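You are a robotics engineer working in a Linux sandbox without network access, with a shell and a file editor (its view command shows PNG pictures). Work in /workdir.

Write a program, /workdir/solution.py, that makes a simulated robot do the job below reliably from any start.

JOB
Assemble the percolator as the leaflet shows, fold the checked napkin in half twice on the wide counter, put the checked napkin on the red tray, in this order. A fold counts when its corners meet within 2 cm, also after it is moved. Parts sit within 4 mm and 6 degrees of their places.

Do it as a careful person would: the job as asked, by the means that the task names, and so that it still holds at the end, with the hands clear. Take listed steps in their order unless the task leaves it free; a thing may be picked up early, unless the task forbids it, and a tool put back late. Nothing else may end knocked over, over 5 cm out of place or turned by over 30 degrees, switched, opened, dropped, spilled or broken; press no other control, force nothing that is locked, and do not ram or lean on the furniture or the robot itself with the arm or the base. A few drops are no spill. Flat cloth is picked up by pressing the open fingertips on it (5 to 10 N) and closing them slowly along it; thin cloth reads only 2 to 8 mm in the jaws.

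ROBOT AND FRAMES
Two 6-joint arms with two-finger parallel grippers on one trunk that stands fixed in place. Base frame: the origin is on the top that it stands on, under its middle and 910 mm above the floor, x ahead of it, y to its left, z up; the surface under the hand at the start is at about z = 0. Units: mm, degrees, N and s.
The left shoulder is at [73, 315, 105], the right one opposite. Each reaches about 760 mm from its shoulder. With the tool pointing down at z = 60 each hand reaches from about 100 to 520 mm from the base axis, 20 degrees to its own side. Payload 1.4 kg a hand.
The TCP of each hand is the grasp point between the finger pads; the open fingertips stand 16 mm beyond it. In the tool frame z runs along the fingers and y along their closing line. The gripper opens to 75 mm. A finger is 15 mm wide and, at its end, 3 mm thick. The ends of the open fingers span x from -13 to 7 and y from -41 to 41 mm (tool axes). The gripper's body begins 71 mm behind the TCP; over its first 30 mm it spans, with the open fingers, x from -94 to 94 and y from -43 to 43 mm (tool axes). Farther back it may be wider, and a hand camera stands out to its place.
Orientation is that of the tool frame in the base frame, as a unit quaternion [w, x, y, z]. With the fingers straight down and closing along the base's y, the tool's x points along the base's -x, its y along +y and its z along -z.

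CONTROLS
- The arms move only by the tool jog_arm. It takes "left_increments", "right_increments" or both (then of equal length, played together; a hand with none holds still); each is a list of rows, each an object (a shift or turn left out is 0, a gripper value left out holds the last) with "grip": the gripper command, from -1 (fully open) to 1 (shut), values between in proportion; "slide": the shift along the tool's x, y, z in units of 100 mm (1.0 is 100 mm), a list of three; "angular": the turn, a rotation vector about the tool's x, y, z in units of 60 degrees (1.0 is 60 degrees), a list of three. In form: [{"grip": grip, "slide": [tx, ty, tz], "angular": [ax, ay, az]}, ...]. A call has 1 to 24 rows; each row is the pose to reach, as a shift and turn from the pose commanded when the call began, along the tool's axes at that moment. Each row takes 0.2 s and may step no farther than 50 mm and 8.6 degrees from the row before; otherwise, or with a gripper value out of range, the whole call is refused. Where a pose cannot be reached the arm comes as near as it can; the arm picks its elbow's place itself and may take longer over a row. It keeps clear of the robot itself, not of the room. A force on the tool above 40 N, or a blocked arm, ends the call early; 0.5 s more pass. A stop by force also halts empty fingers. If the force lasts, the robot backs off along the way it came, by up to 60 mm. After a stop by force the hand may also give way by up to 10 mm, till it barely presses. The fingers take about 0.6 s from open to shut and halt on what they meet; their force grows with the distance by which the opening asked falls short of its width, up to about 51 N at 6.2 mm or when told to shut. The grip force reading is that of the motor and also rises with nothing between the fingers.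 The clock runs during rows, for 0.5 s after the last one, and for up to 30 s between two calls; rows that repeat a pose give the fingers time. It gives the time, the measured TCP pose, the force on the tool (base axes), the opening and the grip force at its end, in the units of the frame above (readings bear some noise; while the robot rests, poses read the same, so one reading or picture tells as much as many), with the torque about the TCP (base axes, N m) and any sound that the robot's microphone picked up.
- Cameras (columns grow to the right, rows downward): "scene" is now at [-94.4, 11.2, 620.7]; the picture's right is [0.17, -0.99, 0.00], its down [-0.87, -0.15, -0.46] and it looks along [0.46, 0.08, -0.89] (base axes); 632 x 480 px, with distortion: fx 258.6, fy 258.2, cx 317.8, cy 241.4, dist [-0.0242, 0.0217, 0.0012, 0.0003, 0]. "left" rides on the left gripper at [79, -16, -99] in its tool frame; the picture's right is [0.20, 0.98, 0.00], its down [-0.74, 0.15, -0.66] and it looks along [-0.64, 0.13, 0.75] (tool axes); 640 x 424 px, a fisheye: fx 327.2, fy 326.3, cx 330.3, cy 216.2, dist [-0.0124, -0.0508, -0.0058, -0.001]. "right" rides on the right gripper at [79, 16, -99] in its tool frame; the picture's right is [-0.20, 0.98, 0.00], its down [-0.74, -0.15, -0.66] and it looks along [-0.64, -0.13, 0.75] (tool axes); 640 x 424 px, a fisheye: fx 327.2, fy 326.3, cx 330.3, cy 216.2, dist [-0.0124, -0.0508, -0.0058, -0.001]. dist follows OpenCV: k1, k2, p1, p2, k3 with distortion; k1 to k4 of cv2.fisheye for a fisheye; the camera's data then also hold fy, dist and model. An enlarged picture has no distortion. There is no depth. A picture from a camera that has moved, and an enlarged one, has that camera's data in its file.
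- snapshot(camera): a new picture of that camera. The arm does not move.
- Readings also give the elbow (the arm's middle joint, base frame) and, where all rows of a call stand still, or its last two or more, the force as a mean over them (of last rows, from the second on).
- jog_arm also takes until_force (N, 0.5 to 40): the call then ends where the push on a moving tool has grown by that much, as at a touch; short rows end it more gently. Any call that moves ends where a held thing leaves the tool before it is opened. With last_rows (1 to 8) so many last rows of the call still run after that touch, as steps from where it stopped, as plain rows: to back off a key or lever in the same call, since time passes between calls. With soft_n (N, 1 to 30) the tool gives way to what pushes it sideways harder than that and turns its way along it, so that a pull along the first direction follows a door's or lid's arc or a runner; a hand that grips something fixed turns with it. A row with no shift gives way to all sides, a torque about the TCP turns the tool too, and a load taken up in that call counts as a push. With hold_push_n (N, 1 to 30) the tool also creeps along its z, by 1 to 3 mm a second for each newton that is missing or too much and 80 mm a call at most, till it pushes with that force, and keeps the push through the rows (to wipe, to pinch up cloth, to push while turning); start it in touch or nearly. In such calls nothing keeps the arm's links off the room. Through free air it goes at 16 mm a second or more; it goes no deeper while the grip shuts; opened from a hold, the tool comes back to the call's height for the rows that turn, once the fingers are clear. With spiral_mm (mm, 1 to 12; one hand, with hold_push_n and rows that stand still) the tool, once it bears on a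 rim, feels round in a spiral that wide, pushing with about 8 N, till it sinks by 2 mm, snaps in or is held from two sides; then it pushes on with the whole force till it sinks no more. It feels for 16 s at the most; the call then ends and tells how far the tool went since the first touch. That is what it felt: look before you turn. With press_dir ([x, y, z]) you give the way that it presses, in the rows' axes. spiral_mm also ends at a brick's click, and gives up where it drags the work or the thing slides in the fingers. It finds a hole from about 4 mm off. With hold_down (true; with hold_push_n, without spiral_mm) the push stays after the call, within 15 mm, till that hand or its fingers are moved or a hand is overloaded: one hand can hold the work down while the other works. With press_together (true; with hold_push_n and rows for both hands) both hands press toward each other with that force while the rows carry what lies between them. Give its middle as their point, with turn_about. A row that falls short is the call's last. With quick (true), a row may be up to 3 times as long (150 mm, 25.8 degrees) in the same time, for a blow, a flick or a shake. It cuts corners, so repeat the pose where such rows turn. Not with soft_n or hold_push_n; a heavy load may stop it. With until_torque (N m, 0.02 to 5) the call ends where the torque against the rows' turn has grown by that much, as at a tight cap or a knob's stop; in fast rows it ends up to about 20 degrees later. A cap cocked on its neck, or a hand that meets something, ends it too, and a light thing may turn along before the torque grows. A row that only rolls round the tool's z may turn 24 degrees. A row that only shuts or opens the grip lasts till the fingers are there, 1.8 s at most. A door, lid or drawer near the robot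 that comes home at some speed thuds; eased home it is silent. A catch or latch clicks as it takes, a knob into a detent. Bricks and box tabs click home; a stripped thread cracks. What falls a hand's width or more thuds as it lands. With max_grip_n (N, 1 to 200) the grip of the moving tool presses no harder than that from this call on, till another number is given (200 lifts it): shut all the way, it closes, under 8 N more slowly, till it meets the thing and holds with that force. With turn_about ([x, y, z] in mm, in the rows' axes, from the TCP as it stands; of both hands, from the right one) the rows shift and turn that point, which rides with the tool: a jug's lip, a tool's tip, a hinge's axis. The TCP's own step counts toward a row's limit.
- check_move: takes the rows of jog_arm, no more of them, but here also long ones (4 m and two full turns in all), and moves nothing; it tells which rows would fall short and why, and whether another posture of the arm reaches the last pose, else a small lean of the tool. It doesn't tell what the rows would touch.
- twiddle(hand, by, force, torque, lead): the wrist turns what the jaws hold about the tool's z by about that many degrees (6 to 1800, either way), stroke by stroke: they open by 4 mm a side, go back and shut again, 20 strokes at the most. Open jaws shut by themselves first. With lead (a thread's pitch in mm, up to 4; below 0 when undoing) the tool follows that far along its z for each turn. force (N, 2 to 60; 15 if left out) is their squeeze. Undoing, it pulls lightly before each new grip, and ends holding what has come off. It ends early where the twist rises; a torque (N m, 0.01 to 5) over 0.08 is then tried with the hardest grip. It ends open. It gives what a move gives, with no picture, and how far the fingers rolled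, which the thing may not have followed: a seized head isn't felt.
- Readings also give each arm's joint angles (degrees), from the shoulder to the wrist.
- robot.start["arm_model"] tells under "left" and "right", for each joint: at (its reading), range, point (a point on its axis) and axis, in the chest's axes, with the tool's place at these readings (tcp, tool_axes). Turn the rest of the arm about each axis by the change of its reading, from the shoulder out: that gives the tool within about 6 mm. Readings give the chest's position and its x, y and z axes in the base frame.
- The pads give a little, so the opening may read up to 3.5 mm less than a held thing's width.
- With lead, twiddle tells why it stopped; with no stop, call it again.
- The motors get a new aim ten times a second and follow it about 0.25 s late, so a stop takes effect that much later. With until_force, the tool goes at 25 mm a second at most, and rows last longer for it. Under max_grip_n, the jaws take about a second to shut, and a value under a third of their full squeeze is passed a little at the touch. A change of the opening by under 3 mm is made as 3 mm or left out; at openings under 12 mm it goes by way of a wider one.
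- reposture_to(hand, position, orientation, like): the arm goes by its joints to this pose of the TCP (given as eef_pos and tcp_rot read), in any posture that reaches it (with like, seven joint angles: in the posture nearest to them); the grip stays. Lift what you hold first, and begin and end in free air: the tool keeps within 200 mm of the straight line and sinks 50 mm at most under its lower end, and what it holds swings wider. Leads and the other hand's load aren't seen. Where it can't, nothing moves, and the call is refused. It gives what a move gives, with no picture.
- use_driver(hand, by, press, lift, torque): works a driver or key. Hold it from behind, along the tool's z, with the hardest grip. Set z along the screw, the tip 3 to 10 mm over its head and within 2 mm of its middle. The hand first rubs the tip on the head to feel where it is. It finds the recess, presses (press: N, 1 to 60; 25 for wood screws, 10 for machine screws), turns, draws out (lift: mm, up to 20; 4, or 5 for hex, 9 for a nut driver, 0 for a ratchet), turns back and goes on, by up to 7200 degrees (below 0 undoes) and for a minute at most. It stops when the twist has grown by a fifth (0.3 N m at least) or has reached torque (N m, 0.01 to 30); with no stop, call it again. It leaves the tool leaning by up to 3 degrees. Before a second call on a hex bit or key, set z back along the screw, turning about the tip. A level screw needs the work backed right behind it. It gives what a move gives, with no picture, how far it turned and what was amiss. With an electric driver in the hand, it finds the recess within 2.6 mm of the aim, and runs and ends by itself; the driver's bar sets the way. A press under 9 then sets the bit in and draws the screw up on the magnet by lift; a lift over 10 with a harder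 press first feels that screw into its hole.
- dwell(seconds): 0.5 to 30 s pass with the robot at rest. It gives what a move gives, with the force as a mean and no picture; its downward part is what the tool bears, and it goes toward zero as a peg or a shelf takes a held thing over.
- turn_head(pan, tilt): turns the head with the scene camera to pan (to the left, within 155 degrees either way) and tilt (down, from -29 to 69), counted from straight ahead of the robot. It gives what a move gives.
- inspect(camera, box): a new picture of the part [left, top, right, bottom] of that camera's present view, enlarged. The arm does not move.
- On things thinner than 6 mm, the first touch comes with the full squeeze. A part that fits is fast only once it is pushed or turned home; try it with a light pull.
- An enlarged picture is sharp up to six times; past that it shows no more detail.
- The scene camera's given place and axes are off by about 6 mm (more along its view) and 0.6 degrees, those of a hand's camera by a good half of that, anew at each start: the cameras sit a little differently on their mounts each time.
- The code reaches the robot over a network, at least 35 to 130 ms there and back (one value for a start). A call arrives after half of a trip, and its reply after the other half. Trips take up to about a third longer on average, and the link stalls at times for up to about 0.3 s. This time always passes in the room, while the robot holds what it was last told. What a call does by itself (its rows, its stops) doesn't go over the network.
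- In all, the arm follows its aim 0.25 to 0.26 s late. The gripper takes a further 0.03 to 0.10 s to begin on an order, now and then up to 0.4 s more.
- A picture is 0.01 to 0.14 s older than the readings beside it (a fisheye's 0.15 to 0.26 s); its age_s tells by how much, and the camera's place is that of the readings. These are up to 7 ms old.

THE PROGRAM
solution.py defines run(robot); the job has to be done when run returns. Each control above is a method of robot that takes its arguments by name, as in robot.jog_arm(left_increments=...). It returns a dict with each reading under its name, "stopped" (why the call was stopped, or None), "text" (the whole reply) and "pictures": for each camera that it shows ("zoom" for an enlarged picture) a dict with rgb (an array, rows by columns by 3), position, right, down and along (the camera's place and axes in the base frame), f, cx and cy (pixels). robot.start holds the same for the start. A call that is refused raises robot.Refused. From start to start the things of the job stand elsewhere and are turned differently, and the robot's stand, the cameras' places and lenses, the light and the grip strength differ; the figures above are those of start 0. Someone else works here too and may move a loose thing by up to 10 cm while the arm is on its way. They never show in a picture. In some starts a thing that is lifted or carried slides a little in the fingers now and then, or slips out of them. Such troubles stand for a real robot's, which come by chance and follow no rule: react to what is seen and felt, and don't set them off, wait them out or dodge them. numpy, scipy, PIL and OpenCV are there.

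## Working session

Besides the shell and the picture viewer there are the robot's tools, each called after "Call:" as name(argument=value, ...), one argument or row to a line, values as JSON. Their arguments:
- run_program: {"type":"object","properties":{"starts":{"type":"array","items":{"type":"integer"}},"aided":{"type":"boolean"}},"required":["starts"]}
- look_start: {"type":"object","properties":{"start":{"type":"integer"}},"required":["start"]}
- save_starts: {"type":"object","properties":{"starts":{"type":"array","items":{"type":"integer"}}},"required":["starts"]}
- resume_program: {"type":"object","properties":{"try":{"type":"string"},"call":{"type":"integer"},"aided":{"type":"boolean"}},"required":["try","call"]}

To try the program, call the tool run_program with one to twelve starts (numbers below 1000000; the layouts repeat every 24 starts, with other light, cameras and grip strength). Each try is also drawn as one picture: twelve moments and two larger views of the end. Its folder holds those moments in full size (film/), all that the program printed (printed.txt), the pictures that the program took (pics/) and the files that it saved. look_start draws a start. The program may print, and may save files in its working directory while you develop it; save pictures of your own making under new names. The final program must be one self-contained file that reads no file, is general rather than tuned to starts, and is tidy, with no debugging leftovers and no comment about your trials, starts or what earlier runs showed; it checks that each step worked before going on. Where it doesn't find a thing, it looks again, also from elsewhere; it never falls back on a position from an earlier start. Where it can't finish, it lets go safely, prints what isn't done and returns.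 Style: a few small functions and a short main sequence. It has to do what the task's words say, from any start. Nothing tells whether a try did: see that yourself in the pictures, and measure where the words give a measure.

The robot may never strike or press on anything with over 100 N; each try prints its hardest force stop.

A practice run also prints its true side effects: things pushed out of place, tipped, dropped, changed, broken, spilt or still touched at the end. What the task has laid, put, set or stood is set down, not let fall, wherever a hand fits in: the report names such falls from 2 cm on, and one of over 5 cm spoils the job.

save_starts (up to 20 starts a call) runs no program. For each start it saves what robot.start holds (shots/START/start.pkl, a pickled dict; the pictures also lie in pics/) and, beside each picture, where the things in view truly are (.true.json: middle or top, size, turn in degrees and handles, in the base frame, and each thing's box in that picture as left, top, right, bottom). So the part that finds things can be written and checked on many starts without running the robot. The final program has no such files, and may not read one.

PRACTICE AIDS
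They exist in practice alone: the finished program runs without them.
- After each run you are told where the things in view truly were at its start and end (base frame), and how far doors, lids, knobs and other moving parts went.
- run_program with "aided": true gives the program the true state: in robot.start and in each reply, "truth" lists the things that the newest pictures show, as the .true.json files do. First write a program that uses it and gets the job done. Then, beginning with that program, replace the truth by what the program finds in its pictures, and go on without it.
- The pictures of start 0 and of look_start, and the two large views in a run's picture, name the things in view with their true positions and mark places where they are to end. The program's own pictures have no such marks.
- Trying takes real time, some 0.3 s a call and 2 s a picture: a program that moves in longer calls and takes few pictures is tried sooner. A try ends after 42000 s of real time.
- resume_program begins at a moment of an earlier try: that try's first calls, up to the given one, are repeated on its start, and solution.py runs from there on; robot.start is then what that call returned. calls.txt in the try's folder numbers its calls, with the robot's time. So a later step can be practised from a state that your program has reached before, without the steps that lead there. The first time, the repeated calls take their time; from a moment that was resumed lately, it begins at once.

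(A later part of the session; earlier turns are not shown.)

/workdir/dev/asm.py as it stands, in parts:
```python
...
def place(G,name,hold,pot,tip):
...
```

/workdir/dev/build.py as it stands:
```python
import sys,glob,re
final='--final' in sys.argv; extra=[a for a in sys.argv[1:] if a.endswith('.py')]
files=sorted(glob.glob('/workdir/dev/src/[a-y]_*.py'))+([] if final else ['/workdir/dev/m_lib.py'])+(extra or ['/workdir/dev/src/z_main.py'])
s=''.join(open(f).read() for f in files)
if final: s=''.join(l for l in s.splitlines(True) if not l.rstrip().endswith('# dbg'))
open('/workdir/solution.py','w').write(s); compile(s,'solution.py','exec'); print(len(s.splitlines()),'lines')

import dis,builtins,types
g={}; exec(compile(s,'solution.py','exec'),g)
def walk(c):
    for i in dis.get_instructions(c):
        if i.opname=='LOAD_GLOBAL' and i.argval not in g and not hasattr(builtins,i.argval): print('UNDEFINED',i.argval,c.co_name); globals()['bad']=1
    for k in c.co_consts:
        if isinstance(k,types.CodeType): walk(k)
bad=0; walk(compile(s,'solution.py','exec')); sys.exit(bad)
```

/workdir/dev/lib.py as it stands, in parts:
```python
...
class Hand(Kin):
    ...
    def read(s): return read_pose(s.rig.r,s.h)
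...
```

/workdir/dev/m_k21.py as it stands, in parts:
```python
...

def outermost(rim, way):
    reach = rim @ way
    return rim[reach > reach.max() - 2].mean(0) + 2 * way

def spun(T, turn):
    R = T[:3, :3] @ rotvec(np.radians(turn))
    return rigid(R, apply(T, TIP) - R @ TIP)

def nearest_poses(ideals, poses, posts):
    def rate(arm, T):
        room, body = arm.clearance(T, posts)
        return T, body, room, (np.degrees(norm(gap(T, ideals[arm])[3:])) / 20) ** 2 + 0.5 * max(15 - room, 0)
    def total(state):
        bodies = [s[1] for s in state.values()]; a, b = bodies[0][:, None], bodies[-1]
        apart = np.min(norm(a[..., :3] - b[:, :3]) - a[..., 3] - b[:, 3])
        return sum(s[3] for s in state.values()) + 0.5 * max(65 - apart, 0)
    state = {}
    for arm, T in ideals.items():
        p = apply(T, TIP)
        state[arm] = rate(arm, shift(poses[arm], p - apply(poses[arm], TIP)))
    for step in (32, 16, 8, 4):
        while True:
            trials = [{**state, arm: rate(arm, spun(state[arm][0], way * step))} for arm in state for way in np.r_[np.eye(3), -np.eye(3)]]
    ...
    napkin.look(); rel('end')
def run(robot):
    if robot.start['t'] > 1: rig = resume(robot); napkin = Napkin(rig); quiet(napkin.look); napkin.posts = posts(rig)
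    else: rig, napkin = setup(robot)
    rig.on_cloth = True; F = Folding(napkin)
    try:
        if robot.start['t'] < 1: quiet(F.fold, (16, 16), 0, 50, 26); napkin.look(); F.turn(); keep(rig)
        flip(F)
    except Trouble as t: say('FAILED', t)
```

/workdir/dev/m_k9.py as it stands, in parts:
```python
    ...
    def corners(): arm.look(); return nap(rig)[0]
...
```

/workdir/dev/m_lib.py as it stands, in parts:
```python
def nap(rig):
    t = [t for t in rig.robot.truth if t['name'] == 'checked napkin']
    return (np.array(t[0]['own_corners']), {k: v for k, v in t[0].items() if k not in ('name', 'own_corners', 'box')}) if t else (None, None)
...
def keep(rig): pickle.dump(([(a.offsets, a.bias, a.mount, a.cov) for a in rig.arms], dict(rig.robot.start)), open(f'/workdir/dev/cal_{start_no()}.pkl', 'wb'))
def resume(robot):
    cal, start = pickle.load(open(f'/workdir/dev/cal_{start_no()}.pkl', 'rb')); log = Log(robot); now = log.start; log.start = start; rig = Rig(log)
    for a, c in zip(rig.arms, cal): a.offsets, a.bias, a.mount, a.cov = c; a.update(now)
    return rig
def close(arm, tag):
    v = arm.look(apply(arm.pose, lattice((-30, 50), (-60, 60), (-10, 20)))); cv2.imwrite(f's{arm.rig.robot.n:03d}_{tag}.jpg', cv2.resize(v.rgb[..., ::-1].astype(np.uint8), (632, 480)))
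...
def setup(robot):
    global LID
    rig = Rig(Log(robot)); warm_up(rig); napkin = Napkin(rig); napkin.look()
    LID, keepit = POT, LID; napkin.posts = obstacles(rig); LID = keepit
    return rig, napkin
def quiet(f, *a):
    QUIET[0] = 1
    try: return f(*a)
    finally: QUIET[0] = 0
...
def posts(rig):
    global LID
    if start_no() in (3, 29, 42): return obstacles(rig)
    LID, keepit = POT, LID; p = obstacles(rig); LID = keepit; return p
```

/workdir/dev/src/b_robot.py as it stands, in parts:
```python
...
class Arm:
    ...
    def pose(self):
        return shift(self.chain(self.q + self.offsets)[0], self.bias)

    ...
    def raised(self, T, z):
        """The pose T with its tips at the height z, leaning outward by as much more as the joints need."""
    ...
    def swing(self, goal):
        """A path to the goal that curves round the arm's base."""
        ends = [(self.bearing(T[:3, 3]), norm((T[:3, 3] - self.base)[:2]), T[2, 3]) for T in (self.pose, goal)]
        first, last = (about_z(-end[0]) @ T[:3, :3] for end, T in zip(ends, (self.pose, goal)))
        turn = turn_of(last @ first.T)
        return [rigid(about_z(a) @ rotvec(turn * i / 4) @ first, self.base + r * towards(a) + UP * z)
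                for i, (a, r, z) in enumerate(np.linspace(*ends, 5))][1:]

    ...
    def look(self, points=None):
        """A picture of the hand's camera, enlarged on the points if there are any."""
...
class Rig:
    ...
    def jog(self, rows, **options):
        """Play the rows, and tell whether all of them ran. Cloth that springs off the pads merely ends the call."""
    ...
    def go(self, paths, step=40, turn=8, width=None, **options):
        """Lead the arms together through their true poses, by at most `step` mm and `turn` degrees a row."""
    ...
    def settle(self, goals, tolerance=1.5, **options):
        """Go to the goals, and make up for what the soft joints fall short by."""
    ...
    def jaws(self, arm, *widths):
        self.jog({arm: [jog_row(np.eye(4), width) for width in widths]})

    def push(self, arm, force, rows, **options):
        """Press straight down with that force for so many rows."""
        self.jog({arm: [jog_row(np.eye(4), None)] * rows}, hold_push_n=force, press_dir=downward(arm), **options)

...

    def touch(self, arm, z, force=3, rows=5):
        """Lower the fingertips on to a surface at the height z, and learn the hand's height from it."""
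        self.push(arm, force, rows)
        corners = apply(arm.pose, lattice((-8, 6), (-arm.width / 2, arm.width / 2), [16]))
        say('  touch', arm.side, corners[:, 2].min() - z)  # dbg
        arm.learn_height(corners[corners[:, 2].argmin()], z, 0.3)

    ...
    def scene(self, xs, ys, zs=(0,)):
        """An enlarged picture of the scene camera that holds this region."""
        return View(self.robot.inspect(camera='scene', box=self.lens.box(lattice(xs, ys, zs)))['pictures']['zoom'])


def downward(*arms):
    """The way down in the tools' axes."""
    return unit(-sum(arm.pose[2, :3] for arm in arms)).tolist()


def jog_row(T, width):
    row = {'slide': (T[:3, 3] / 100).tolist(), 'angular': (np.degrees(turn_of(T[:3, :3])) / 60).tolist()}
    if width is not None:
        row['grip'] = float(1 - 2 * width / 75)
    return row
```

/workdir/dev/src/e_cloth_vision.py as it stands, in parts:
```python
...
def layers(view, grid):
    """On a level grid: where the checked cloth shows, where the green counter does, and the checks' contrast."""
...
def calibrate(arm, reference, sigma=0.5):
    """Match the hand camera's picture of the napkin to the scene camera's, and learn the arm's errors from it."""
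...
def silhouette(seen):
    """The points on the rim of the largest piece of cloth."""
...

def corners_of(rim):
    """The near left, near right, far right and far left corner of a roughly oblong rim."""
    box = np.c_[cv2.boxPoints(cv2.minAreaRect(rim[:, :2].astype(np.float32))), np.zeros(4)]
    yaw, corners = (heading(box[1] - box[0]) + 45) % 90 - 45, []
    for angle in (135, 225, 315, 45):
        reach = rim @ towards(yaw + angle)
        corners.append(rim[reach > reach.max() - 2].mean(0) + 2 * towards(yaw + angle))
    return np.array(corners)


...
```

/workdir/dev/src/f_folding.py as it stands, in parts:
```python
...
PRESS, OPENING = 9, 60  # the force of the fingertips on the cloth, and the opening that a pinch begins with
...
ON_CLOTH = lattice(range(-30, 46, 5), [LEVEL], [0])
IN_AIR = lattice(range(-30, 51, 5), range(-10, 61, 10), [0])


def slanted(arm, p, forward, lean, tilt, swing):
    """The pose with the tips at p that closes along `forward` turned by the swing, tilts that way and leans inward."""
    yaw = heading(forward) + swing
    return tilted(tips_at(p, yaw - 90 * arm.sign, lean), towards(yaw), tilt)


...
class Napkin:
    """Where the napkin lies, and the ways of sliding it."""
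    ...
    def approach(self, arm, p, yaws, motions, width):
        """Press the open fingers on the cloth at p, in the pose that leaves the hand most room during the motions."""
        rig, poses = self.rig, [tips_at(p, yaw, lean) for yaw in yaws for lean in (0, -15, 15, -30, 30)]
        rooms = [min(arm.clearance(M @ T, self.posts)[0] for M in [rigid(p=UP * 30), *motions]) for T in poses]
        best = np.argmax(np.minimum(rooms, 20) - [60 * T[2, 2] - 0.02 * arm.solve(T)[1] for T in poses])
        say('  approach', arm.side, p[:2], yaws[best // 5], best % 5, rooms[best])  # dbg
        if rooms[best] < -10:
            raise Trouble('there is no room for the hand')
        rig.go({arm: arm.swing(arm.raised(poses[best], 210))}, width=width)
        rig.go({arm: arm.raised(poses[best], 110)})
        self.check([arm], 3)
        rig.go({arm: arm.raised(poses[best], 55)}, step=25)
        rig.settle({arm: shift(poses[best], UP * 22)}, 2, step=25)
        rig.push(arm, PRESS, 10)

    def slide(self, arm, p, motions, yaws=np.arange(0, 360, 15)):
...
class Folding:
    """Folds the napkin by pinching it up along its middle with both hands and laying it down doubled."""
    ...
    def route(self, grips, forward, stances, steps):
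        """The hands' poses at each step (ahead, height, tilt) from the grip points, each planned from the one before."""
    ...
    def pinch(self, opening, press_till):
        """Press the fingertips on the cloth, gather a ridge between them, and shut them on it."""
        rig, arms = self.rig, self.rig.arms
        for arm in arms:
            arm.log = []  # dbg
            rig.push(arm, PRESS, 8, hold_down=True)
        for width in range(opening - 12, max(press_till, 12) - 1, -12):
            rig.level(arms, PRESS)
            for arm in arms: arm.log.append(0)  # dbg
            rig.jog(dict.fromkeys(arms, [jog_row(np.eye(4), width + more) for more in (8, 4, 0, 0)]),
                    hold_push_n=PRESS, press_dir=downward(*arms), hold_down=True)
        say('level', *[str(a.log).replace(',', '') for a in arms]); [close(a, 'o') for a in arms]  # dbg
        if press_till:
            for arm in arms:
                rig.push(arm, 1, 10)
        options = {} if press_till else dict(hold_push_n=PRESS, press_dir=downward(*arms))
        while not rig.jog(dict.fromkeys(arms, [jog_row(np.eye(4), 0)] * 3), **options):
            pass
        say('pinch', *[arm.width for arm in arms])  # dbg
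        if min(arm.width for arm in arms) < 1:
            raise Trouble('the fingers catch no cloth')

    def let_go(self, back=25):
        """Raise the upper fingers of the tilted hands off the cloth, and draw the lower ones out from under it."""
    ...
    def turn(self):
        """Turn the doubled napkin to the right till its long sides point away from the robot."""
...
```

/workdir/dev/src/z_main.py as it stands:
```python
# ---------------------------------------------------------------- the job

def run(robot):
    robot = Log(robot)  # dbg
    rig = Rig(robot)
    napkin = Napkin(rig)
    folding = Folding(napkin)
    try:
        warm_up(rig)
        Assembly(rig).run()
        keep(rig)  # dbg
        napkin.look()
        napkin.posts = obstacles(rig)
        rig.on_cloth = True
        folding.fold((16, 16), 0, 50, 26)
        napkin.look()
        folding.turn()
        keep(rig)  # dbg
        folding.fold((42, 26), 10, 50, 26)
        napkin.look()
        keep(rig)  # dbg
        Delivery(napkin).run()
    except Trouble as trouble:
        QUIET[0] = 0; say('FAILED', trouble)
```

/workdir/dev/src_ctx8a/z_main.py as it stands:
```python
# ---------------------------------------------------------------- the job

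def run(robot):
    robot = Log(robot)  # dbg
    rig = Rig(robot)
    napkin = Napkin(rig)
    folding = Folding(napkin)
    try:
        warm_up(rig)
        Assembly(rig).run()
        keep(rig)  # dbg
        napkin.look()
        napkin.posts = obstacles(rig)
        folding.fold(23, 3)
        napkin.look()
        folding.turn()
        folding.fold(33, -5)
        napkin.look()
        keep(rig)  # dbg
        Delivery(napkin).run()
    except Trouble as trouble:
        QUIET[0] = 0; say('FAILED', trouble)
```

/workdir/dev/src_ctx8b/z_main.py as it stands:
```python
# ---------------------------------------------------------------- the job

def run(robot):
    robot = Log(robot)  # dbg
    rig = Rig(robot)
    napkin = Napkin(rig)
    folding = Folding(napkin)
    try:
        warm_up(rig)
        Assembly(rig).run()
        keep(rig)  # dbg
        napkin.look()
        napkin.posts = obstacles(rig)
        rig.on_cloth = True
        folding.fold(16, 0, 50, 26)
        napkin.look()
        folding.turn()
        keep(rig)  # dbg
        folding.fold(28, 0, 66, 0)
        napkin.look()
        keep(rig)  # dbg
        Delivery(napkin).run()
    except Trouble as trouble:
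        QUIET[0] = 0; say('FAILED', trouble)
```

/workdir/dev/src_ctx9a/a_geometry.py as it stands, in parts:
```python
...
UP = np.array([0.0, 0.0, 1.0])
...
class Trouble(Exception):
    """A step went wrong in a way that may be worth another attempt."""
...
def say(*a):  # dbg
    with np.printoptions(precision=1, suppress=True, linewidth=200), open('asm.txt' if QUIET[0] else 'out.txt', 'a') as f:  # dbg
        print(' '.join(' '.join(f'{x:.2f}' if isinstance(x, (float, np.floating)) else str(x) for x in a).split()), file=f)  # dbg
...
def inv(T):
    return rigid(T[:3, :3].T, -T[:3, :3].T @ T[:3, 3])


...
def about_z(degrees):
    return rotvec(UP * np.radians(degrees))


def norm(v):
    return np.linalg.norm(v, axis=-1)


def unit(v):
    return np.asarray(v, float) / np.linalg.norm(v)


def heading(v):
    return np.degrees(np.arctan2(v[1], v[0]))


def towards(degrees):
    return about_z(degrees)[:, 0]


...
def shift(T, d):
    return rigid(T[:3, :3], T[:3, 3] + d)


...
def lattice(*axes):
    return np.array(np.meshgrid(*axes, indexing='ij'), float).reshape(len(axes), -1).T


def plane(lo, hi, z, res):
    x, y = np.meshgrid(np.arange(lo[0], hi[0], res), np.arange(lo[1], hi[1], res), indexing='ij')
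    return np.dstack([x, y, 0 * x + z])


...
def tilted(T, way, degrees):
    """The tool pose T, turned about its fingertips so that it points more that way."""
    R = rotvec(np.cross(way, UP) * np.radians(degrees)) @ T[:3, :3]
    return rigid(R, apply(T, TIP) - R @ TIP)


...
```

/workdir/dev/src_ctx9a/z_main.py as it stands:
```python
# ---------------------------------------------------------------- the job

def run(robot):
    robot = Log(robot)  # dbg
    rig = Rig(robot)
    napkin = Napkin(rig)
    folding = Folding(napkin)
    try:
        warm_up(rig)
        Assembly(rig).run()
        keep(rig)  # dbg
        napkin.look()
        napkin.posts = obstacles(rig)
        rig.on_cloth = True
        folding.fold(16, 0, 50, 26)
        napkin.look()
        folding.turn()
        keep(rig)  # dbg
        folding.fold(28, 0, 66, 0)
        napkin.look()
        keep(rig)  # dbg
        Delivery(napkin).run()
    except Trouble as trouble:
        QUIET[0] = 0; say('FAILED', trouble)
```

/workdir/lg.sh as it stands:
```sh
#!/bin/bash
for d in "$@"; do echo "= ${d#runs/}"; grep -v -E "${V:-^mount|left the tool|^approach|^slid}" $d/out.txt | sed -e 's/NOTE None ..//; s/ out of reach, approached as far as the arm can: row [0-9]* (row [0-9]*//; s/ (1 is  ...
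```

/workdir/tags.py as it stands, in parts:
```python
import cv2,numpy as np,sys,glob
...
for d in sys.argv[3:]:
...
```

```bash
cd /workdir && cp -r dev/src dev/src_ctx12a && python3 - <<'E'
import re
p='dev/src/b_robot.py'; s=open(p).read()
s=s.replace('''    def touch(self, arm, z, force=3, rows=5):''','''    def touch(self, arm, z, force=3, rows=5, **options):''').replace("self.push(arm, force, rows)\n        corners","self.push(arm, force, rows, **options)\n        corners")
open(p,'w').write(s)
p='dev/src/e_cloth_vision.py'; s=open(p).read()
a=s.index('def corners_of'); b=s.index('MAST =')
s=s[:a]+'''def outermost(rim, way):
    """The corner of the rim that points that way."""
    reach = rim @ way
    return rim[reach > reach.max() - 2].mean(0) + 2 * way


def corners_of(rim):
    """The near left, near right, far right and far left corner of a roughly oblong rim."""
    box = np.c_[cv2.boxPoints(cv2.minAreaRect(rim[:, :2].astype(np.float32))), np.zeros(4)]
    yaw = (heading(box[1] - box[0]) + 45) % 90 - 45
    return np.array([outermost(rim, towards(yaw + angle)) for angle in (135, 225, 315, 45)])


def corner_seen(arm, near, way):
    """Where the hand's camera shows the corner that was seen near that place."""
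    corner = outermost(silhouette(layers(arm.look(), plane(near - 70, near + 70, 1, 0.5))), way)
    if norm(corner - near) > 40:
        raise Trouble('the napkin is not where it was seen')
    return corner


'''+s[b:]
open(p,'w').write(s)
p='dev/src/f_folding.py'; s=open(p).read()
s=s.replace("        rig.push(arm, PRESS, 10)\n","        rig.touch(arm, p[2] + 1, PRESS, 10)\n").replace("rig.push(arm, PRESS, 8, hold_down=True)","rig.touch(arm, 0, PRESS, 8, hold_down=True)")
s=s.rstrip('\n')+'''

    def scrape(self, arm, corner):
        """Sweep a corner with all its layers into the jaws. The soft wrist, bent by the drag, keeps the outer finger down."""
        rig, forward, stance = self.rig, self.napkin.forward, AT_CORNER[arm.side]
        out = about_z(stance[2]) @ forward

        def beside(distance, z):
            return arm.raised(slanted(arm, corner + out * (distance - BITE / 2), forward, *stance), z)

        def drag(distances, widths):
            rows = [jog_row(inv(arm.pose) @ shift(arm.pose, -out * d), width) for d, width in zip(distances, widths)]
            rig.jog({arm: rows}, hold_push_n=5, press_dir=downward(arm), hold_down=True)

        rig.go({arm: arm.swing(beside(15, 220))}, width=BITE)
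        rig.go({arm: beside(15, 120)})
        calibrate(arm, self.napkin.seen, 2)
        rig.go({arm: beside(15, 45)})
        corner = corner_seen(arm, corner, out)
        rig.settle({arm: beside(15, 18)}, 3, step=15)
        rig.touch(arm, 0, 4, 8)
        corner = corner_seen(arm, corner, out)
        rig.go({arm: shift(arm.pose, UP * 25)}, step=10)
        rig.settle({arm: beside(5, 8)}, step=10)
        rig.push(arm, 5, 6, hold_down=True)
        start = arm.tip
        tilt = lambda: round(np.degrees(np.arcsin(arm.pose[2, 1] * np.sign(arm.pose[:3, 1] @ out)))); log = [round((start - corner) @ out + BITE / 2)]  # dbg
        for _ in range(7):
            if (start - arm.tip) @ out < 3:
                drag((3, 6, 9), [None] * 3)
        log += [tilt(), round((start - arm.tip) @ out)]; close(arm, 'b')  # dbg
        drag(np.arange(1, 7) * 1.5, BITE - np.arange(1, 7) * 4)
        log += [tilt(), round((start - arm.tip) @ out)]; close(arm, 'b')  # dbg
        rig.jaws(arm, 0, 0)
        say('scrape', log, arm.width)  # dbg
        rig.go({arm: shift(arm.pose, UP * 35 + out * 25)}, step=10)
        if arm.width < 1:
            raise Trouble('the fingers catch no cloth')
        rig.go({arm: arm.raised(slanted(arm, corner - out * 30, forward, 30, 0, stance[2] / 2), 20)}, step=10)
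        return corner - out * 30

    def flip(self):
        """Take the far corners of the doubled napkin, draw it out a little, and lay them on the near ones."""
        rig, napkin, forward = self.rig, self.napkin, self.napkin.forward
        grips = {arm: self.scrape(arm, corner) for arm, corner in zip(rig.arms[::-1], napkin.corners[2:])}
        rel(napkin, 'held', rig.right.tip)  # dbg
        stances = dict.fromkeys(grips, (30, 0, 0))
        rig.go(self.route(grips, forward, stances, [(0, 60, 20), (15, 105, 20), (30, 150, 30)]), step=12)
        end = napkin.middle - forward * 50
        rim = silhouette(layers(rig.scene(end[0] + np.array([-110, 110]), end[1] + np.array([-160, 160])), plane(end - 170, end + 170, 1, 1)))
        ends = {}
        for arm, (short, inset) in zip(grips, LAID):
            outward = np.cross(UP, forward) * arm.sign
            ends[arm] = outermost(rim, unit(outward - 1.5 * forward)) + forward * short - outward * inset + UP * 8 * (arm is rig.left)
        rel(napkin, 'up', *ends.values()); keep(rig)  # dbg
        paths = self.route(ends, forward, stances, [(130, 140, 30), (92, 103, 30), (55, 67, 40), (22, 34, 40), (0, 15, 40)])
        rig.go(paths, step=12)
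        rig.settle({arm: path[-1] for arm, path in paths.items()}, 2.5)
        close(rig.right, 'g'); close(rig.left, 'g'); rel(napkin, 'down', rig.right.tip)  # dbg
        self.let_go()


'''
s=s.replace("IN_AIR = lattice(range(-30, 51, 5), range(-10, 61, 10), [0])\n","""IN_AIR = lattice(range(-30, 51, 5), range(-10, 61, 10), [0])
AT_CORNER = {'left': (25, -9, 40), 'right': (0, -9, -35)}
BITE = 39  # the opening with which a corner is scraped up
LAID = (10, 13), (16, 16)
""")
open(p,'w').write(s)
open('dev/m_lib.py','a').write('''
def rel(N, tag, *pts):
    rig = N.rig; C = nap(rig)[0]
    if C is None or N.C is None: return
    f = N.forward; M = np.c_[-f, np.cross(UP, f), UP]
    say(tag, str(((C[[0, 3, 1, 2]] - N.C[0]) @ M).round().astype(int).tolist()).replace(' ', ''), *[((p - N.corners[2]) @ M).round().astype(int) for p in pts], '#', rig.robot.n)
''')
open('dev/m_k22.py','w').write('''def run(robot):
    if robot.start['t'] > 1: rig = resume(robot); napkin = Napkin(rig); quiet(napkin.look); napkin.posts = posts(rig)
    else: rig, napkin = setup(robot)
    rig.on_cloth = True; F = Folding(napkin)
    try:
        if robot.start['t'] < 1: quiet(F.fold, (16, 16), 0, 50, 26); quiet(napkin.look); F.turn(); keep(rig)
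        F.flip(); napkin.look(); m = napkin.middle
        cv2.imwrite('s999_z.jpg', cv2.resize(rig.scene(m[0] + np.array([-130, 130]), m[1] + np.array([-150, 150])).rgb[..., ::-1].astype(np.uint8), (632, 480)))
    except Trouble as t: say('FAILED', t)
''')
E
python3 dev/build.py dev/m_k22.py
```

```text
1483 lines
```

Call:
run_program(
  starts=[101,113,99,90],
  aided=true,
)

```text
start 101: the program ran to its end; ended at 210 s after 142 calls; force stops 0; side effects: gingham napkin is still touched; picture: runs/098_start101/film.png
truly, at the start (base frame, mm): percolator middle [386.0, 98.0, 58.0], turned -168.0 degrees; pump stem middle [278.0, 461.0, 56.0], turned 86.0 degrees; coil spring middle [329.0, 393.0, 12.0], turned 86.0 degrees; coffee strainer middle [263.0, 336.0, 22.0], turned 86.0 degrees; spreader disc middle [394.0, 326.0, 10.0], turned 86.0 degrees; percolator lid middle [395.0, 450.0, 24.0], turned 86.0 degrees; checked napkin middle [353.0, -197.0, 0.0], its own corners [[136.0, -73.0, 1.0], [228.0, -403.0, 1.0], [560.0, -318.0, 1.0], [468.0, 12.0, 1.0]], 100% lying open; red tray top [333.0, 397.0, 4.0], turned 86.0 degrees; red tray middle [333.0, 397.0, 6.0], turned 86.0 degrees; microwave door middle [481.0, -493.0, 144.0], turned to 0.0 degrees (shut 0.0, open 100.0); microwave time dial middle [236.0, -468.0, 149.0], turned to 0.0 degrees (shut 0.0, open 330.0); microwave stop button middle [258.0, -477.0, 47.0], slid to -0.0 (shut 0.0, open 2.0); orange t-shirt middle [195.0, 794.0, 2.0], its own corners (two of the hem, then the upper outer ends) [[362.0, 1025.0, 2.0], [29.0, 1025.0, 2.0], [-57.0, 679.0, 3.0], [447.0, 679.0, 3.0]], the middle of its top edge [195.0, 591.0, 2.0], 100% lying open; microwave start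 button middle [214.0, -477.0, 47.0], slid to -0.0 (shut 0.0, open 2.0); microwave turntable middle [472.0, -663.0, 49.0], turned to 0.0 degrees (shut 0.0, open 90.0); splint basket middle [630.0, 680.0, 43.0], turned -180.0 degrees
truly, at the end (base frame, mm): percolator middle [386.0, 98.0, 58.0], turned -168.0 degrees; pump stem middle [278.0, 461.0, 56.0], turned 86.0 degrees; coffee strainer middle [263.0, 336.0, 22.0], turned 86.0 degrees; percolator lid middle [395.0, 450.0, 24.0], turned 86.0 degrees; checked napkin middle [314.0, -181.0, 6.0], its own corners [[327.0, -236.0, 3.0], [263.0, -276.0, 1.0], [248.0, -280.0, 1.0], [269.0, -260.0, 23.0]], 28% lying open; wide counter top [400.0, 70.0, 0.0], turned -90.0 degrees; red tray top [333.0, 397.0, 4.0], turned 86.0 degrees; microwave stop button middle [258.0, -477.0, 47.0], slid to -0.0 (shut 0.0, open 2.0); microwave time dial middle [236.0, -468.0, 149.0], turned to 0.0 degrees (shut 0.0, open 330.0); microwave door middle [481.0, -493.0, 144.0], turned to 0.0 degrees (shut 0.0, open 100.0); microwave turntable middle [472.0, -663.0, 49.0], turned to 0.0 degrees (shut 0.0, open 90.0)
truly, parts that move: microwave door turns from 0 (shut) to 100 (open) degrees: 0 at the start, 0 to 0 on the way, 0 at the end; microwave time dial turns from 0 (shut) to 330 (open) degrees: 0 at the start, 0 to 0 on the way, 0 at the end; microwave stop button slides from 0 (shut) to 2 (open) mm: -0 at the start, -0 to -0 on the way, -0 at the end; microwave start button slides from 0 (shut) to 2 (open) mm: -0 at the start, -0 to -0 on the way, -0 at the end; microwave turntable turns from 0 (shut) to 90 (open) degrees: 0 at the start, 0 to 0 on the way, 0 at the end; toaster cancel button slides from 0 (shut) to 2 (open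) mm: -0 at the start, -0 to -0 on the way, -0 at the end; toaster browning dial turns from 0 (shut) to 250 (open) degrees: 100 at the start, 100 to 100 on the way, 100 at the end

start 113: the program ran to its end; ended at 262 s after 203 calls; force stops 0; side effects: none; picture: runs/098_start113/film.png
truly, at the start (base frame, mm): percolator middle [354.0, 130.0, 58.0], turned -171.0 degrees; pump stem middle [406.0, 272.0, 56.0], turned -91.0 degrees; coil spring middle [351.0, 337.0, 12.0], turned -91.0 degrees; coffee strainer middle [414.0, 398.0, 22.0], turned -91.0 degrees; spreader disc middle [282.0, 400.0, 10.0], turned -91.0 degrees; percolator lid middle [288.0, 276.0, 24.0], turned -91.0 degrees; checked napkin middle [415.0, -180.0, 0.0], its own corners [[209.0, -39.0, 1.0], [275.0, -375.0, 1.0], [612.0, -316.0, 1.0], [545.0, 21.0, 1.0]], 100% lying open; wide counter top [400.0, 70.0, 0.0], turned -90.0 degrees; red tray top [347.0, 333.0, 4.0], turned -91.0 degrees; red tray middle [347.0, 333.0, 6.0], turned -91.0 degrees; microwave door middle [481.0, -493.0, 144.0], turned to 0.0 degrees (shut 0.0, open 100.0); microwave time dial middle [236.0, -468.0, 149.0], turned to 0.0 degrees (shut 0.0, open 330.0); microwave stop button middle [258.0, -477.0, 47.0], slid to -0.0 (shut 0.0, open 2.0); microwave start button middle [214.0, -477.0, 47.0], slid to -0.0 (shut 0.0, open 2.0); percolator leaflet middle [708.0, 161.0, 133.0], turned -84.0 degrees; microwave turntable middle [472.0, -663.0, 49.0], turned to 0.0 degrees (shut 0.0, open 90.0)
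truly, at the end (base frame, mm): percolator middle [354.0, 130.0, 58.0], turned -171.0 degrees; pump stem middle [406.0, 272.0, 56.0], turned -91.0 degrees; coil spring middle [351.0, 337.0, 12.0], turned -91.0 degrees; coffee strainer middle [414.0, 398.0, 22.0], turned -91.0 degrees; spreader disc middle [282.0, 400.0, 10.0], turned -91.0 degrees; percolator lid middle [288.0, 276.0, 24.0], turned -91.0 degrees; checked napkin middle [305.0, -148.0, 4.0], its own corners [[231.0, -236.0, 3.0], [247.0, -240.0, 1.0], [239.0, -235.0, 1.0], [232.0, -238.0, 2.0]], 26% lying open; wide counter top [400.0, 70.0, 0.0], turned -90.0 degrees; red tray top [347.0, 333.0, 4.0], turned -91.0 degrees; microwave time dial middle [236.0, -468.0, 149.0], turned to 0.0 degrees (shut 0.0, open 330.0); microwave door middle [481.0, -493.0, 144.0], turned to 0.0 degrees (shut 0.0, open 100.0); microwave stop button middle [258.0, -477.0, 47.0], slid to -0.0 (shut 0.0, open 2.0); red tray middle [347.0, 333.0, 6.0], turned -91.0 degrees; microwave start button middle [214.0, -477.0, 47.0], slid to -0.0 (shut 0.0, open 2.0); glass dish middle [425.0, -678.0, 296.0], turned 180.0 degrees
truly, parts that move: microwave door turns from 0 (shut) to 100 (open) degrees: 0 at the start, 0 to 0 on the way, 0 at the end; microwave time dial turns from 0 (shut) to 330 (open) degrees: 0 at the start, 0 to 0 on the way, 0 at the end; microwave stop button slides from 0 (shut) to 2 (open) mm: -0 at the start, -0 to -0 on the way, -0 at the end; microwave start button slides from 0 (shut) to 2 (open) mm: -0 at the start, -0 to -0 on the way, -0 at the end; microwave turntable turns from 0 (shut) to 90 (open) degrees: 0 at the start, 0 to 0 on the way, 0 at the end; toaster cancel button slides from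 0 (shut) to 2 (open) mm: -0 at the start, -0 to -0 on the way, -0 at the end; toaster browning dial turns from 0 (shut) to 250 (open) degrees: 100 at the start, 100 to 100 on the way, 100 at the end

start 99: the program ran to its end; ended at 222 s after 177 calls; force stops 0; side effects: gingham napkin is still touched; picture: runs/098_start99/film.png
truly, at the start (base frame, mm): percolator middle [441.0, 120.0, 58.0], turned -131.0 degrees; pump stem middle [281.0, 349.0, 56.0], turned -178.0 degrees; coffee strainer middle [407.0, 349.0, 22.0], turned -178.0 degrees; spreader disc middle [402.0, 480.0, 10.0], turned -178.0 degrees; percolator lid middle [278.0, 467.0, 24.0], turned -178.0 degrees; checked napkin middle [392.0, -166.0, 0.0], its own corners [[164.0, -63.0, 1.0], [288.0, -384.0, 1.0], [609.0, -266.0, 1.0], [486.0, 54.0, 1.0]], 100% lying open; wide counter top [400.0, 70.0, 0.0], turned -90.0 degrees; red tray top [339.0, 412.0, 4.0], turned -178.0 degrees; red tray middle [339.0, 412.0, 6.0], turned -178.0 degrees; microwave door middle [481.0, -493.0, 144.0], turned to 0.0 degrees (shut 0.0, open 100.0); microwave time dial middle [236.0, -468.0, 149.0], turned to 0.0 degrees (shut 0.0, open 330.0); microwave stop button middle [258.0, -477.0, 47.0], slid to -0.0 (shut 0.0, open 2.0); microwave start button middle [214.0, -477.0, 47.0], slid to -0.0 (shut 0.0, open 2.0); orange t-shirt middle [195.0, 794.0, 2.0], its own corners (two of the hem, then the upper outer ends) [[362.0, 1025.0, 2.0], [29.0, 1025.0, 2.0], [-57.0, 679.0, 3.0], [447.0, 679.0, 3.0]], the middle of its top edge [195.0, 591.0, 2.0], 100% lying open; microwave turntable middle [472.0, -663.0, 49.0], turned to 0.0 degrees (shut 0.0, open 90.0)
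truly, at the end (base frame, mm): percolator middle [441.0, 120.0, 58.0], turned -131.0 degrees; pump stem middle [281.0, 349.0, 56.0], turned -178.0 degrees; coffee strainer middle [407.0, 349.0, 22.0], turned -178.0 degrees; spreader disc middle [402.0, 480.0, 10.0], turned -178.0 degrees; percolator lid middle [278.0, 467.0, 24.0], turned -178.0 degrees; checked napkin middle [280.0, -164.0, 3.0], its own corners [[432.0, -218.0, 25.0], [130.0, -262.0, 1.0], [122.0, -255.0, 1.0], [429.0, -228.0, 24.0]], 50% lying open; wide counter top [400.0, 70.0, 0.0], turned -90.0 degrees; red tray top [339.0, 412.0, 4.0], turned -178.0 degrees; microwave door middle [481.0, -493.0, 144.0], turned to 0.0 degrees (shut 0.0, open 100.0); microwave stop button middle [258.0, -477.0, 47.0], slid to -0.0 (shut 0.0, open 2.0); microwave start button middle [214.0, -477.0, 47.0], slid to -0.0 (shut 0.0, open 2.0); microwave time dial middle [236.0, -468.0, 149.0], turned to 0.0 degrees (shut 0.0, open 330.0); percolator leaflet middle [712.0, 255.0, 133.0], turned -98.0 degrees
truly, parts that move: microwave door turns from 0 (shut) to 100 (open) degrees: 0 at the start, 0 to 0 on the way, 0 at the end; microwave time dial turns from 0 (shut) to 330 (open) degrees: 0 at the start, 0 to 0 on the way, 0 at the end; microwave stop button slides from 0 (shut) to 2 (open) mm: -0 at the start, -0 to -0 on the way, -0 at the end; microwave start button slides from 0 (shut) to 2 (open) mm: -0 at the start, -0 to -0 on the way, -0 at the end; microwave turntable turns from 0 (shut) to 90 (open) degrees: 0 at the start, 0 to 0 on the way, 0 at the end; toaster cancel button slides from 0 (shut) to 2 (open) mm: -0 at the start, -0 to -0 on the way, -0 at the end; toaster browning dial turns from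 0 (shut) to 250 (open) degrees: 100 at the start, 100 to 100 on the way, 100 at the end; toaster lever slides from 0 (shut) to 76 (open) mm: -0 at the start, -0 to -0 on the way, -0 at the end

start 90: the program ran to its end; ended at 218 s after 157 calls; force stops 0; side effects: gingham napkin is still touched; picture: runs/098_start90/film.png
truly, at the start (base frame, mm): percolator middle [439.0, 66.0, 58.0], turned 9.0 degrees; pump stem middle [260.0, 223.0, 56.0], turned -161.0 degrees; coil spring middle [303.0, 296.0, 12.0], turned -161.0 degrees; coffee strainer middle [381.0, 257.0, 22.0], turned -161.0 degrees; spreader disc middle [339.0, 382.0, 10.0], turned -161.0 degrees; percolator lid middle [224.0, 335.0, 24.0], turned -161.0 degrees; checked napkin middle [376.0, -256.0, 0.0], its own corners [[175.0, -107.0, 1.0], [229.0, -446.0, 1.0], [568.0, -398.0, 1.0], [513.0, -60.0, 1.0]], 100% lying open; wide counter top [400.0, 20.0, 0.0], turned -90.0 degrees; red tray top [297.0, 299.0, 4.0], turned -161.0 degrees; red tray middle [297.0, 299.0, 6.0], turned -161.0 degrees; microwave door middle [481.0, -543.0, 144.0], turned to 0.0 degrees (shut 0.0, open 100.0); microwave time dial middle [236.0, -518.0, 149.0], turned to 0.0 degrees (shut 0.0, open 330.0); microwave stop button middle [258.0, -527.0, 47.0], slid to -0.0 (shut 0.0, open 2.0); percolator leaflet middle [680.0, 210.0, 133.0], turned -99.0 degrees; microwave start button middle [214.0, -527.0, 47.0], slid to -0.0 (shut 0.0, open 2.0); splint basket middle [630.0, 630.0, 43.0], turned -180.0 degrees
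truly, at the end (base frame, mm): percolator middle [439.0, 66.0, 58.0], turned 9.0 degrees; pump stem middle [260.0, 223.0, 56.0], turned -161.0 degrees; coffee strainer middle [381.0, 257.0, 22.0], turned -161.0 degrees; percolator lid middle [224.0, 335.0, 24.0], turned -161.0 degrees; checked napkin middle [307.0, -219.0, 6.0], its own corners [[325.0, -231.0, 14.0], [232.0, -297.0, 1.0], [214.0, -296.0, 1.0], [233.0, -288.0, 29.0]], 29% lying open; wide counter top [400.0, 20.0, 0.0], turned -90.0 degrees; red tray top [297.0, 299.0, 4.0], turned -161.0 degrees; microwave stop button middle [258.0, -527.0, 47.0], slid to -0.0 (shut 0.0, open 2.0); microwave start button middle [214.0, -527.0, 47.0], slid to -0.0 (shut 0.0, open 2.0); microwave time dial middle [236.0, -518.0, 149.0], turned to 0.0 degrees (shut 0.0, open 330.0); microwave door middle [481.0, -543.0, 144.0], turned to 0.0 degrees (shut 0.0, open 100.0); red tray middle [297.0, 299.0, 6.0], turned -161.0 degrees
truly, parts that move: microwave door turns from 0 (shut) to 100 (open) degrees: 0 at the start, 0 to 0 on the way, 0 at the end; microwave time dial turns from 0 (shut) to 330 (open) degrees: 0 at the start, 0 to 0 on the way, 0 at the end; microwave stop button slides from 0 (shut) to 2 (open) mm: -0 at the start, -0 to -0 on the way, -0 at the end; microwave start button slides from 0 (shut) to 2 (open) mm: -0 at the start, -0 to -0 on the way, -0 at the end; microwave turntable turns from 0 (shut) to 90 (open) degrees: 0 at the start, 0 to 0 on the way, 0 at the end; toaster cancel button slides from 0 (shut) to 2 (open) mm: -0 at the start, -0 to -0 on the way, -0 at the end; toaster browning dial turns from 0 (shut) to 250 (open) degrees: 100 at the start, 100 to 100 on the way, 100 at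 the end
```

```bash
cd /workdir && V='^mount|left the tool|^approach|^slid|^turn' ./lg.sh runs/098*; python3 tags.py "b:0 b:1 b:2 b:3 g:0 g:1 z" 270 runs/098*
```

```text
= 098_start101
look [ 348. -184.] 15 [340. 341.] gaps z 3 # 13
touch right 1.09
look [ 296. -154.] 7 [341. 165.] gaps 10 10 [[-8,5],[-9,-2]] z 17 # 87
touch right 1.88
scrape [6, -3, 11, -6, 32] 1.50
touch left 1.79
scrape [5, -4, 6, -7, 31] 2.20
held [[11,9,2],[30,15,14],[341,-7,0],[347,-5,1]] [27 22 15] # 132
up [[2,33,74],[-1,15,146],[217,-23,0],[226,-23,0]] [216 -11 0] [238 120 8] # 134
down [[159,12,2],[219,-12,16],[224,-22,0],[241,-24,0]] [218 -8 15] # 141
FAILED the right hand cannot reach [ 255. -270. 55.]
= 098_start113
look [ 414. -177.] 11 [350. 350.] gaps z 3 # 13
touch right 2.93
look [ 281. -148.] 25 [338. 172.] gaps 10 9 [[-8,5],[-10,2]] z 17 # 119
touch right 3.93
look [ 294. -156.] 7 [343. 172.] gaps 11 10 [[-8,5],[-11,0]] z 17 # 144
touch right 4.75
scrape [5, -4, 4, -6, 26] 1.80
touch left 4.06
scrape [5, -4, 7, -6, 24] 1.80
held [[26,19,22],[29,8,22],[329,-3,0],[336,3,0]] [28 20 17] # 189
up [[3,20,152],[2,8,151],[220,-4,0],[228,1,0]] [226 15 0] [232 155 8] # 191
down [[227,20,19],[227,7,18],[224,0,0],[231,5,0]] [226 18 15] # 198
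look [ 310. -148.] 4 [174. 175.] gaps 17 8 2 9 15 8 [[-6,2],[10,-3],[2,2],[-5,0]] z 20 # 202
= 098_start90
look [ 379. -247.] 9 [343. 340.] gaps z 3 # 13
touch right 0.26
look [ 295. -204.] -1 [344. 165.] gaps 8 7 [[-7,1],[-8,-1]] z 18 # 102
touch right 2.56
scrape [5, -4, 3, -6, 25] 1.60
touch left 3.05
scrape [5, -5, 7, -6, 27] 2.20
held [[6,2,2],[30,10,28],[336,-5,0],[343,-4,1]] [26 23 18] # 147
up [[-50,26,63],[5,10,155],[221,-12,0],[228,-12,1]] [219 0 0] [229 134 8] # 149
down [[140,61,14],[226,-8,25],[228,-12,0],[245,-12,0]] [220 2 15] # 156
FAILED the right hand cannot reach [ 239. -308. 55.]
= 098_start99
look [ 400. -165.] 20 [347. 344.] gaps z 3 # 13
touch right 1.56
look [ 285. -160.] 23 [334. 168.] gaps 11 11 [[-8,8],[-11,3]] z 17 # 98
touch right 2.45
look [ 296. -164.] 5 [335. 169.] gaps 11 11 [[-7,8],[-11,2]] z 16 # 134
touch right 3.86
scrape [5, -3, 10, -5, 33] 1.90
touch left 2.79
scrape [4, -7, 4, -7, 11] 0.00
FAILED the fingers catch no cloth
```

View /workdir/pics/m.png

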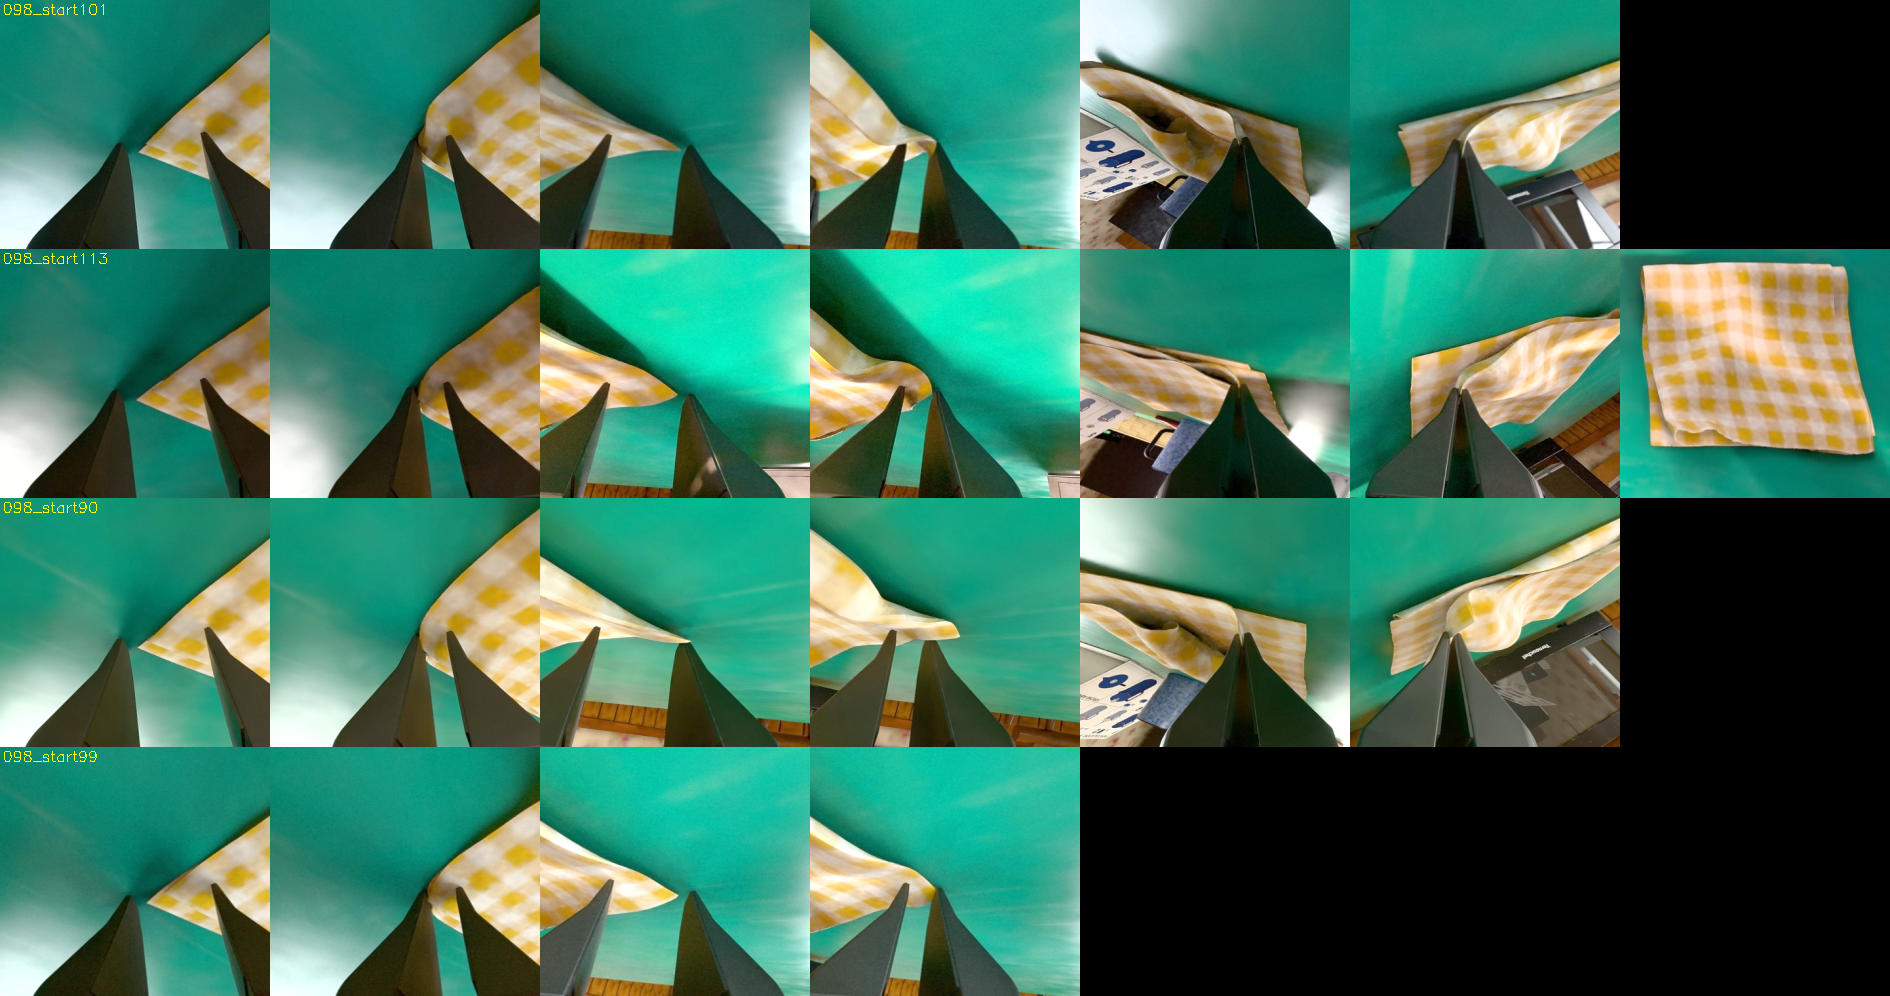

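```bash
cd /workdir && cat > dev/m_k23.py <<'E'
def trial(N, arm, corner, stance, W, force, pre, rate, slow=1):
    rig, forward = N.rig, N.forward; out = about_z(stance[2]) @ forward; M = np.c_[-out, np.cross(UP, out), UP]
    def beside(distance, z): return arm.raised(slanted(arm, corner + out * (distance - W / 2), forward, *stance), z)
    def drag(distances, widths):
        rows = [jog_row(inv(arm.pose) @ shift(arm.pose, -out * d), width) for d, width in zip(distances, widths)]
        rig.jog({arm: rows}, hold_push_n=force, press_dir=downward(arm), hold_down=True)
    def state(pic):
        close(arm, 'b') if pic else arm.look(); C = nap(rig)[0]
        t = round(np.degrees(np.arcsin(arm.pose[2, 1] * np.sign(arm.pose[:3, 1] @ out))))
        return f'w{arm.width:.1f}t{t}o{(corner - arm.tip) @ out - arm.width / 2:.0f}' + (str(((C[[0, 3]] - C0) @ M).round().astype(int).tolist()).replace(' ', '')[1:-1] if C is not None else '')
    rig.go({arm: beside(15, 45)}, width=W); corner = corner_seen(arm, corner, out)
    rig.settle({arm: beside(15, 18)}, 3, step=15); quiet(rig.touch, arm, 0, 4, 8); corner = corner_seen(arm, corner, out); C0 = nap(rig)[0][0]
    rig.go({arm: shift(arm.pose, UP * 25)}, step=10); rig.settle({arm: beside(5, 8)}, step=10)
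    rig.push(arm, force, 6, hold_down=True); start = arm.tip
    for _ in range(7):
        if (start - arm.tip) @ out < pre: drag((3, 6, 9), [None] * 3)
    log = [state(0)]
    for w in range(W, 18, -12):
        drag(np.arange(1, 3 * slow + 1) * rate / slow, np.repeat(w - np.arange(1, 4) * 4, slow)); log.append(state(1))
    rig.jaws(arm, 0, 0); log.append(state(0))
    rig.go({arm: shift(arm.pose, UP * 35 + out * 25)}, step=10); T = slanted(arm, corner - out * 30 + UP * 25, forward, stance[0], 0, stance[2]); rig.go({arm: T}, step=10); log.append(state(1))
    say(stance, W, force, pre, rate, *log)
    rig.go({arm: tilted(shift(T, -UP * 17), out, -10)}, step=8); rig.go({arm: shift(T, out * 25 + UP * 20)}, step=8, width=W)
    return corner
def run(robot):
    rig = resume(robot); N = Napkin(rig); quiet(N.look); rig.on_cloth = True; B = rig.right; c = N.corners[2]
    T = slanted(B, c, N.forward, 0, -9, -35)
    rig.go({B: B.swing(B.raised(T, 220))}, width=39); rig.go({B: B.raised(T, 120)}); calibrate(B, N.seen, 2)
    for args in [((0, -9, -35), 39, 5, 3, 1.5), ((0, -9, -35), 39, 5, 3, 1.5), ((-6, -9, -35), 39, 5, 3, 1.5), ((6, -9, -35), 39, 5, 3, 1.5), ((0, -9, -35), 39, 10, 3, 2)]:
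        try: c = trial(N, B, c, *args)
        except Trouble as t: say('FAILED', t); break
E
python3 dev/build.py dev/m_k23.py
```

```text
1505 lines
```

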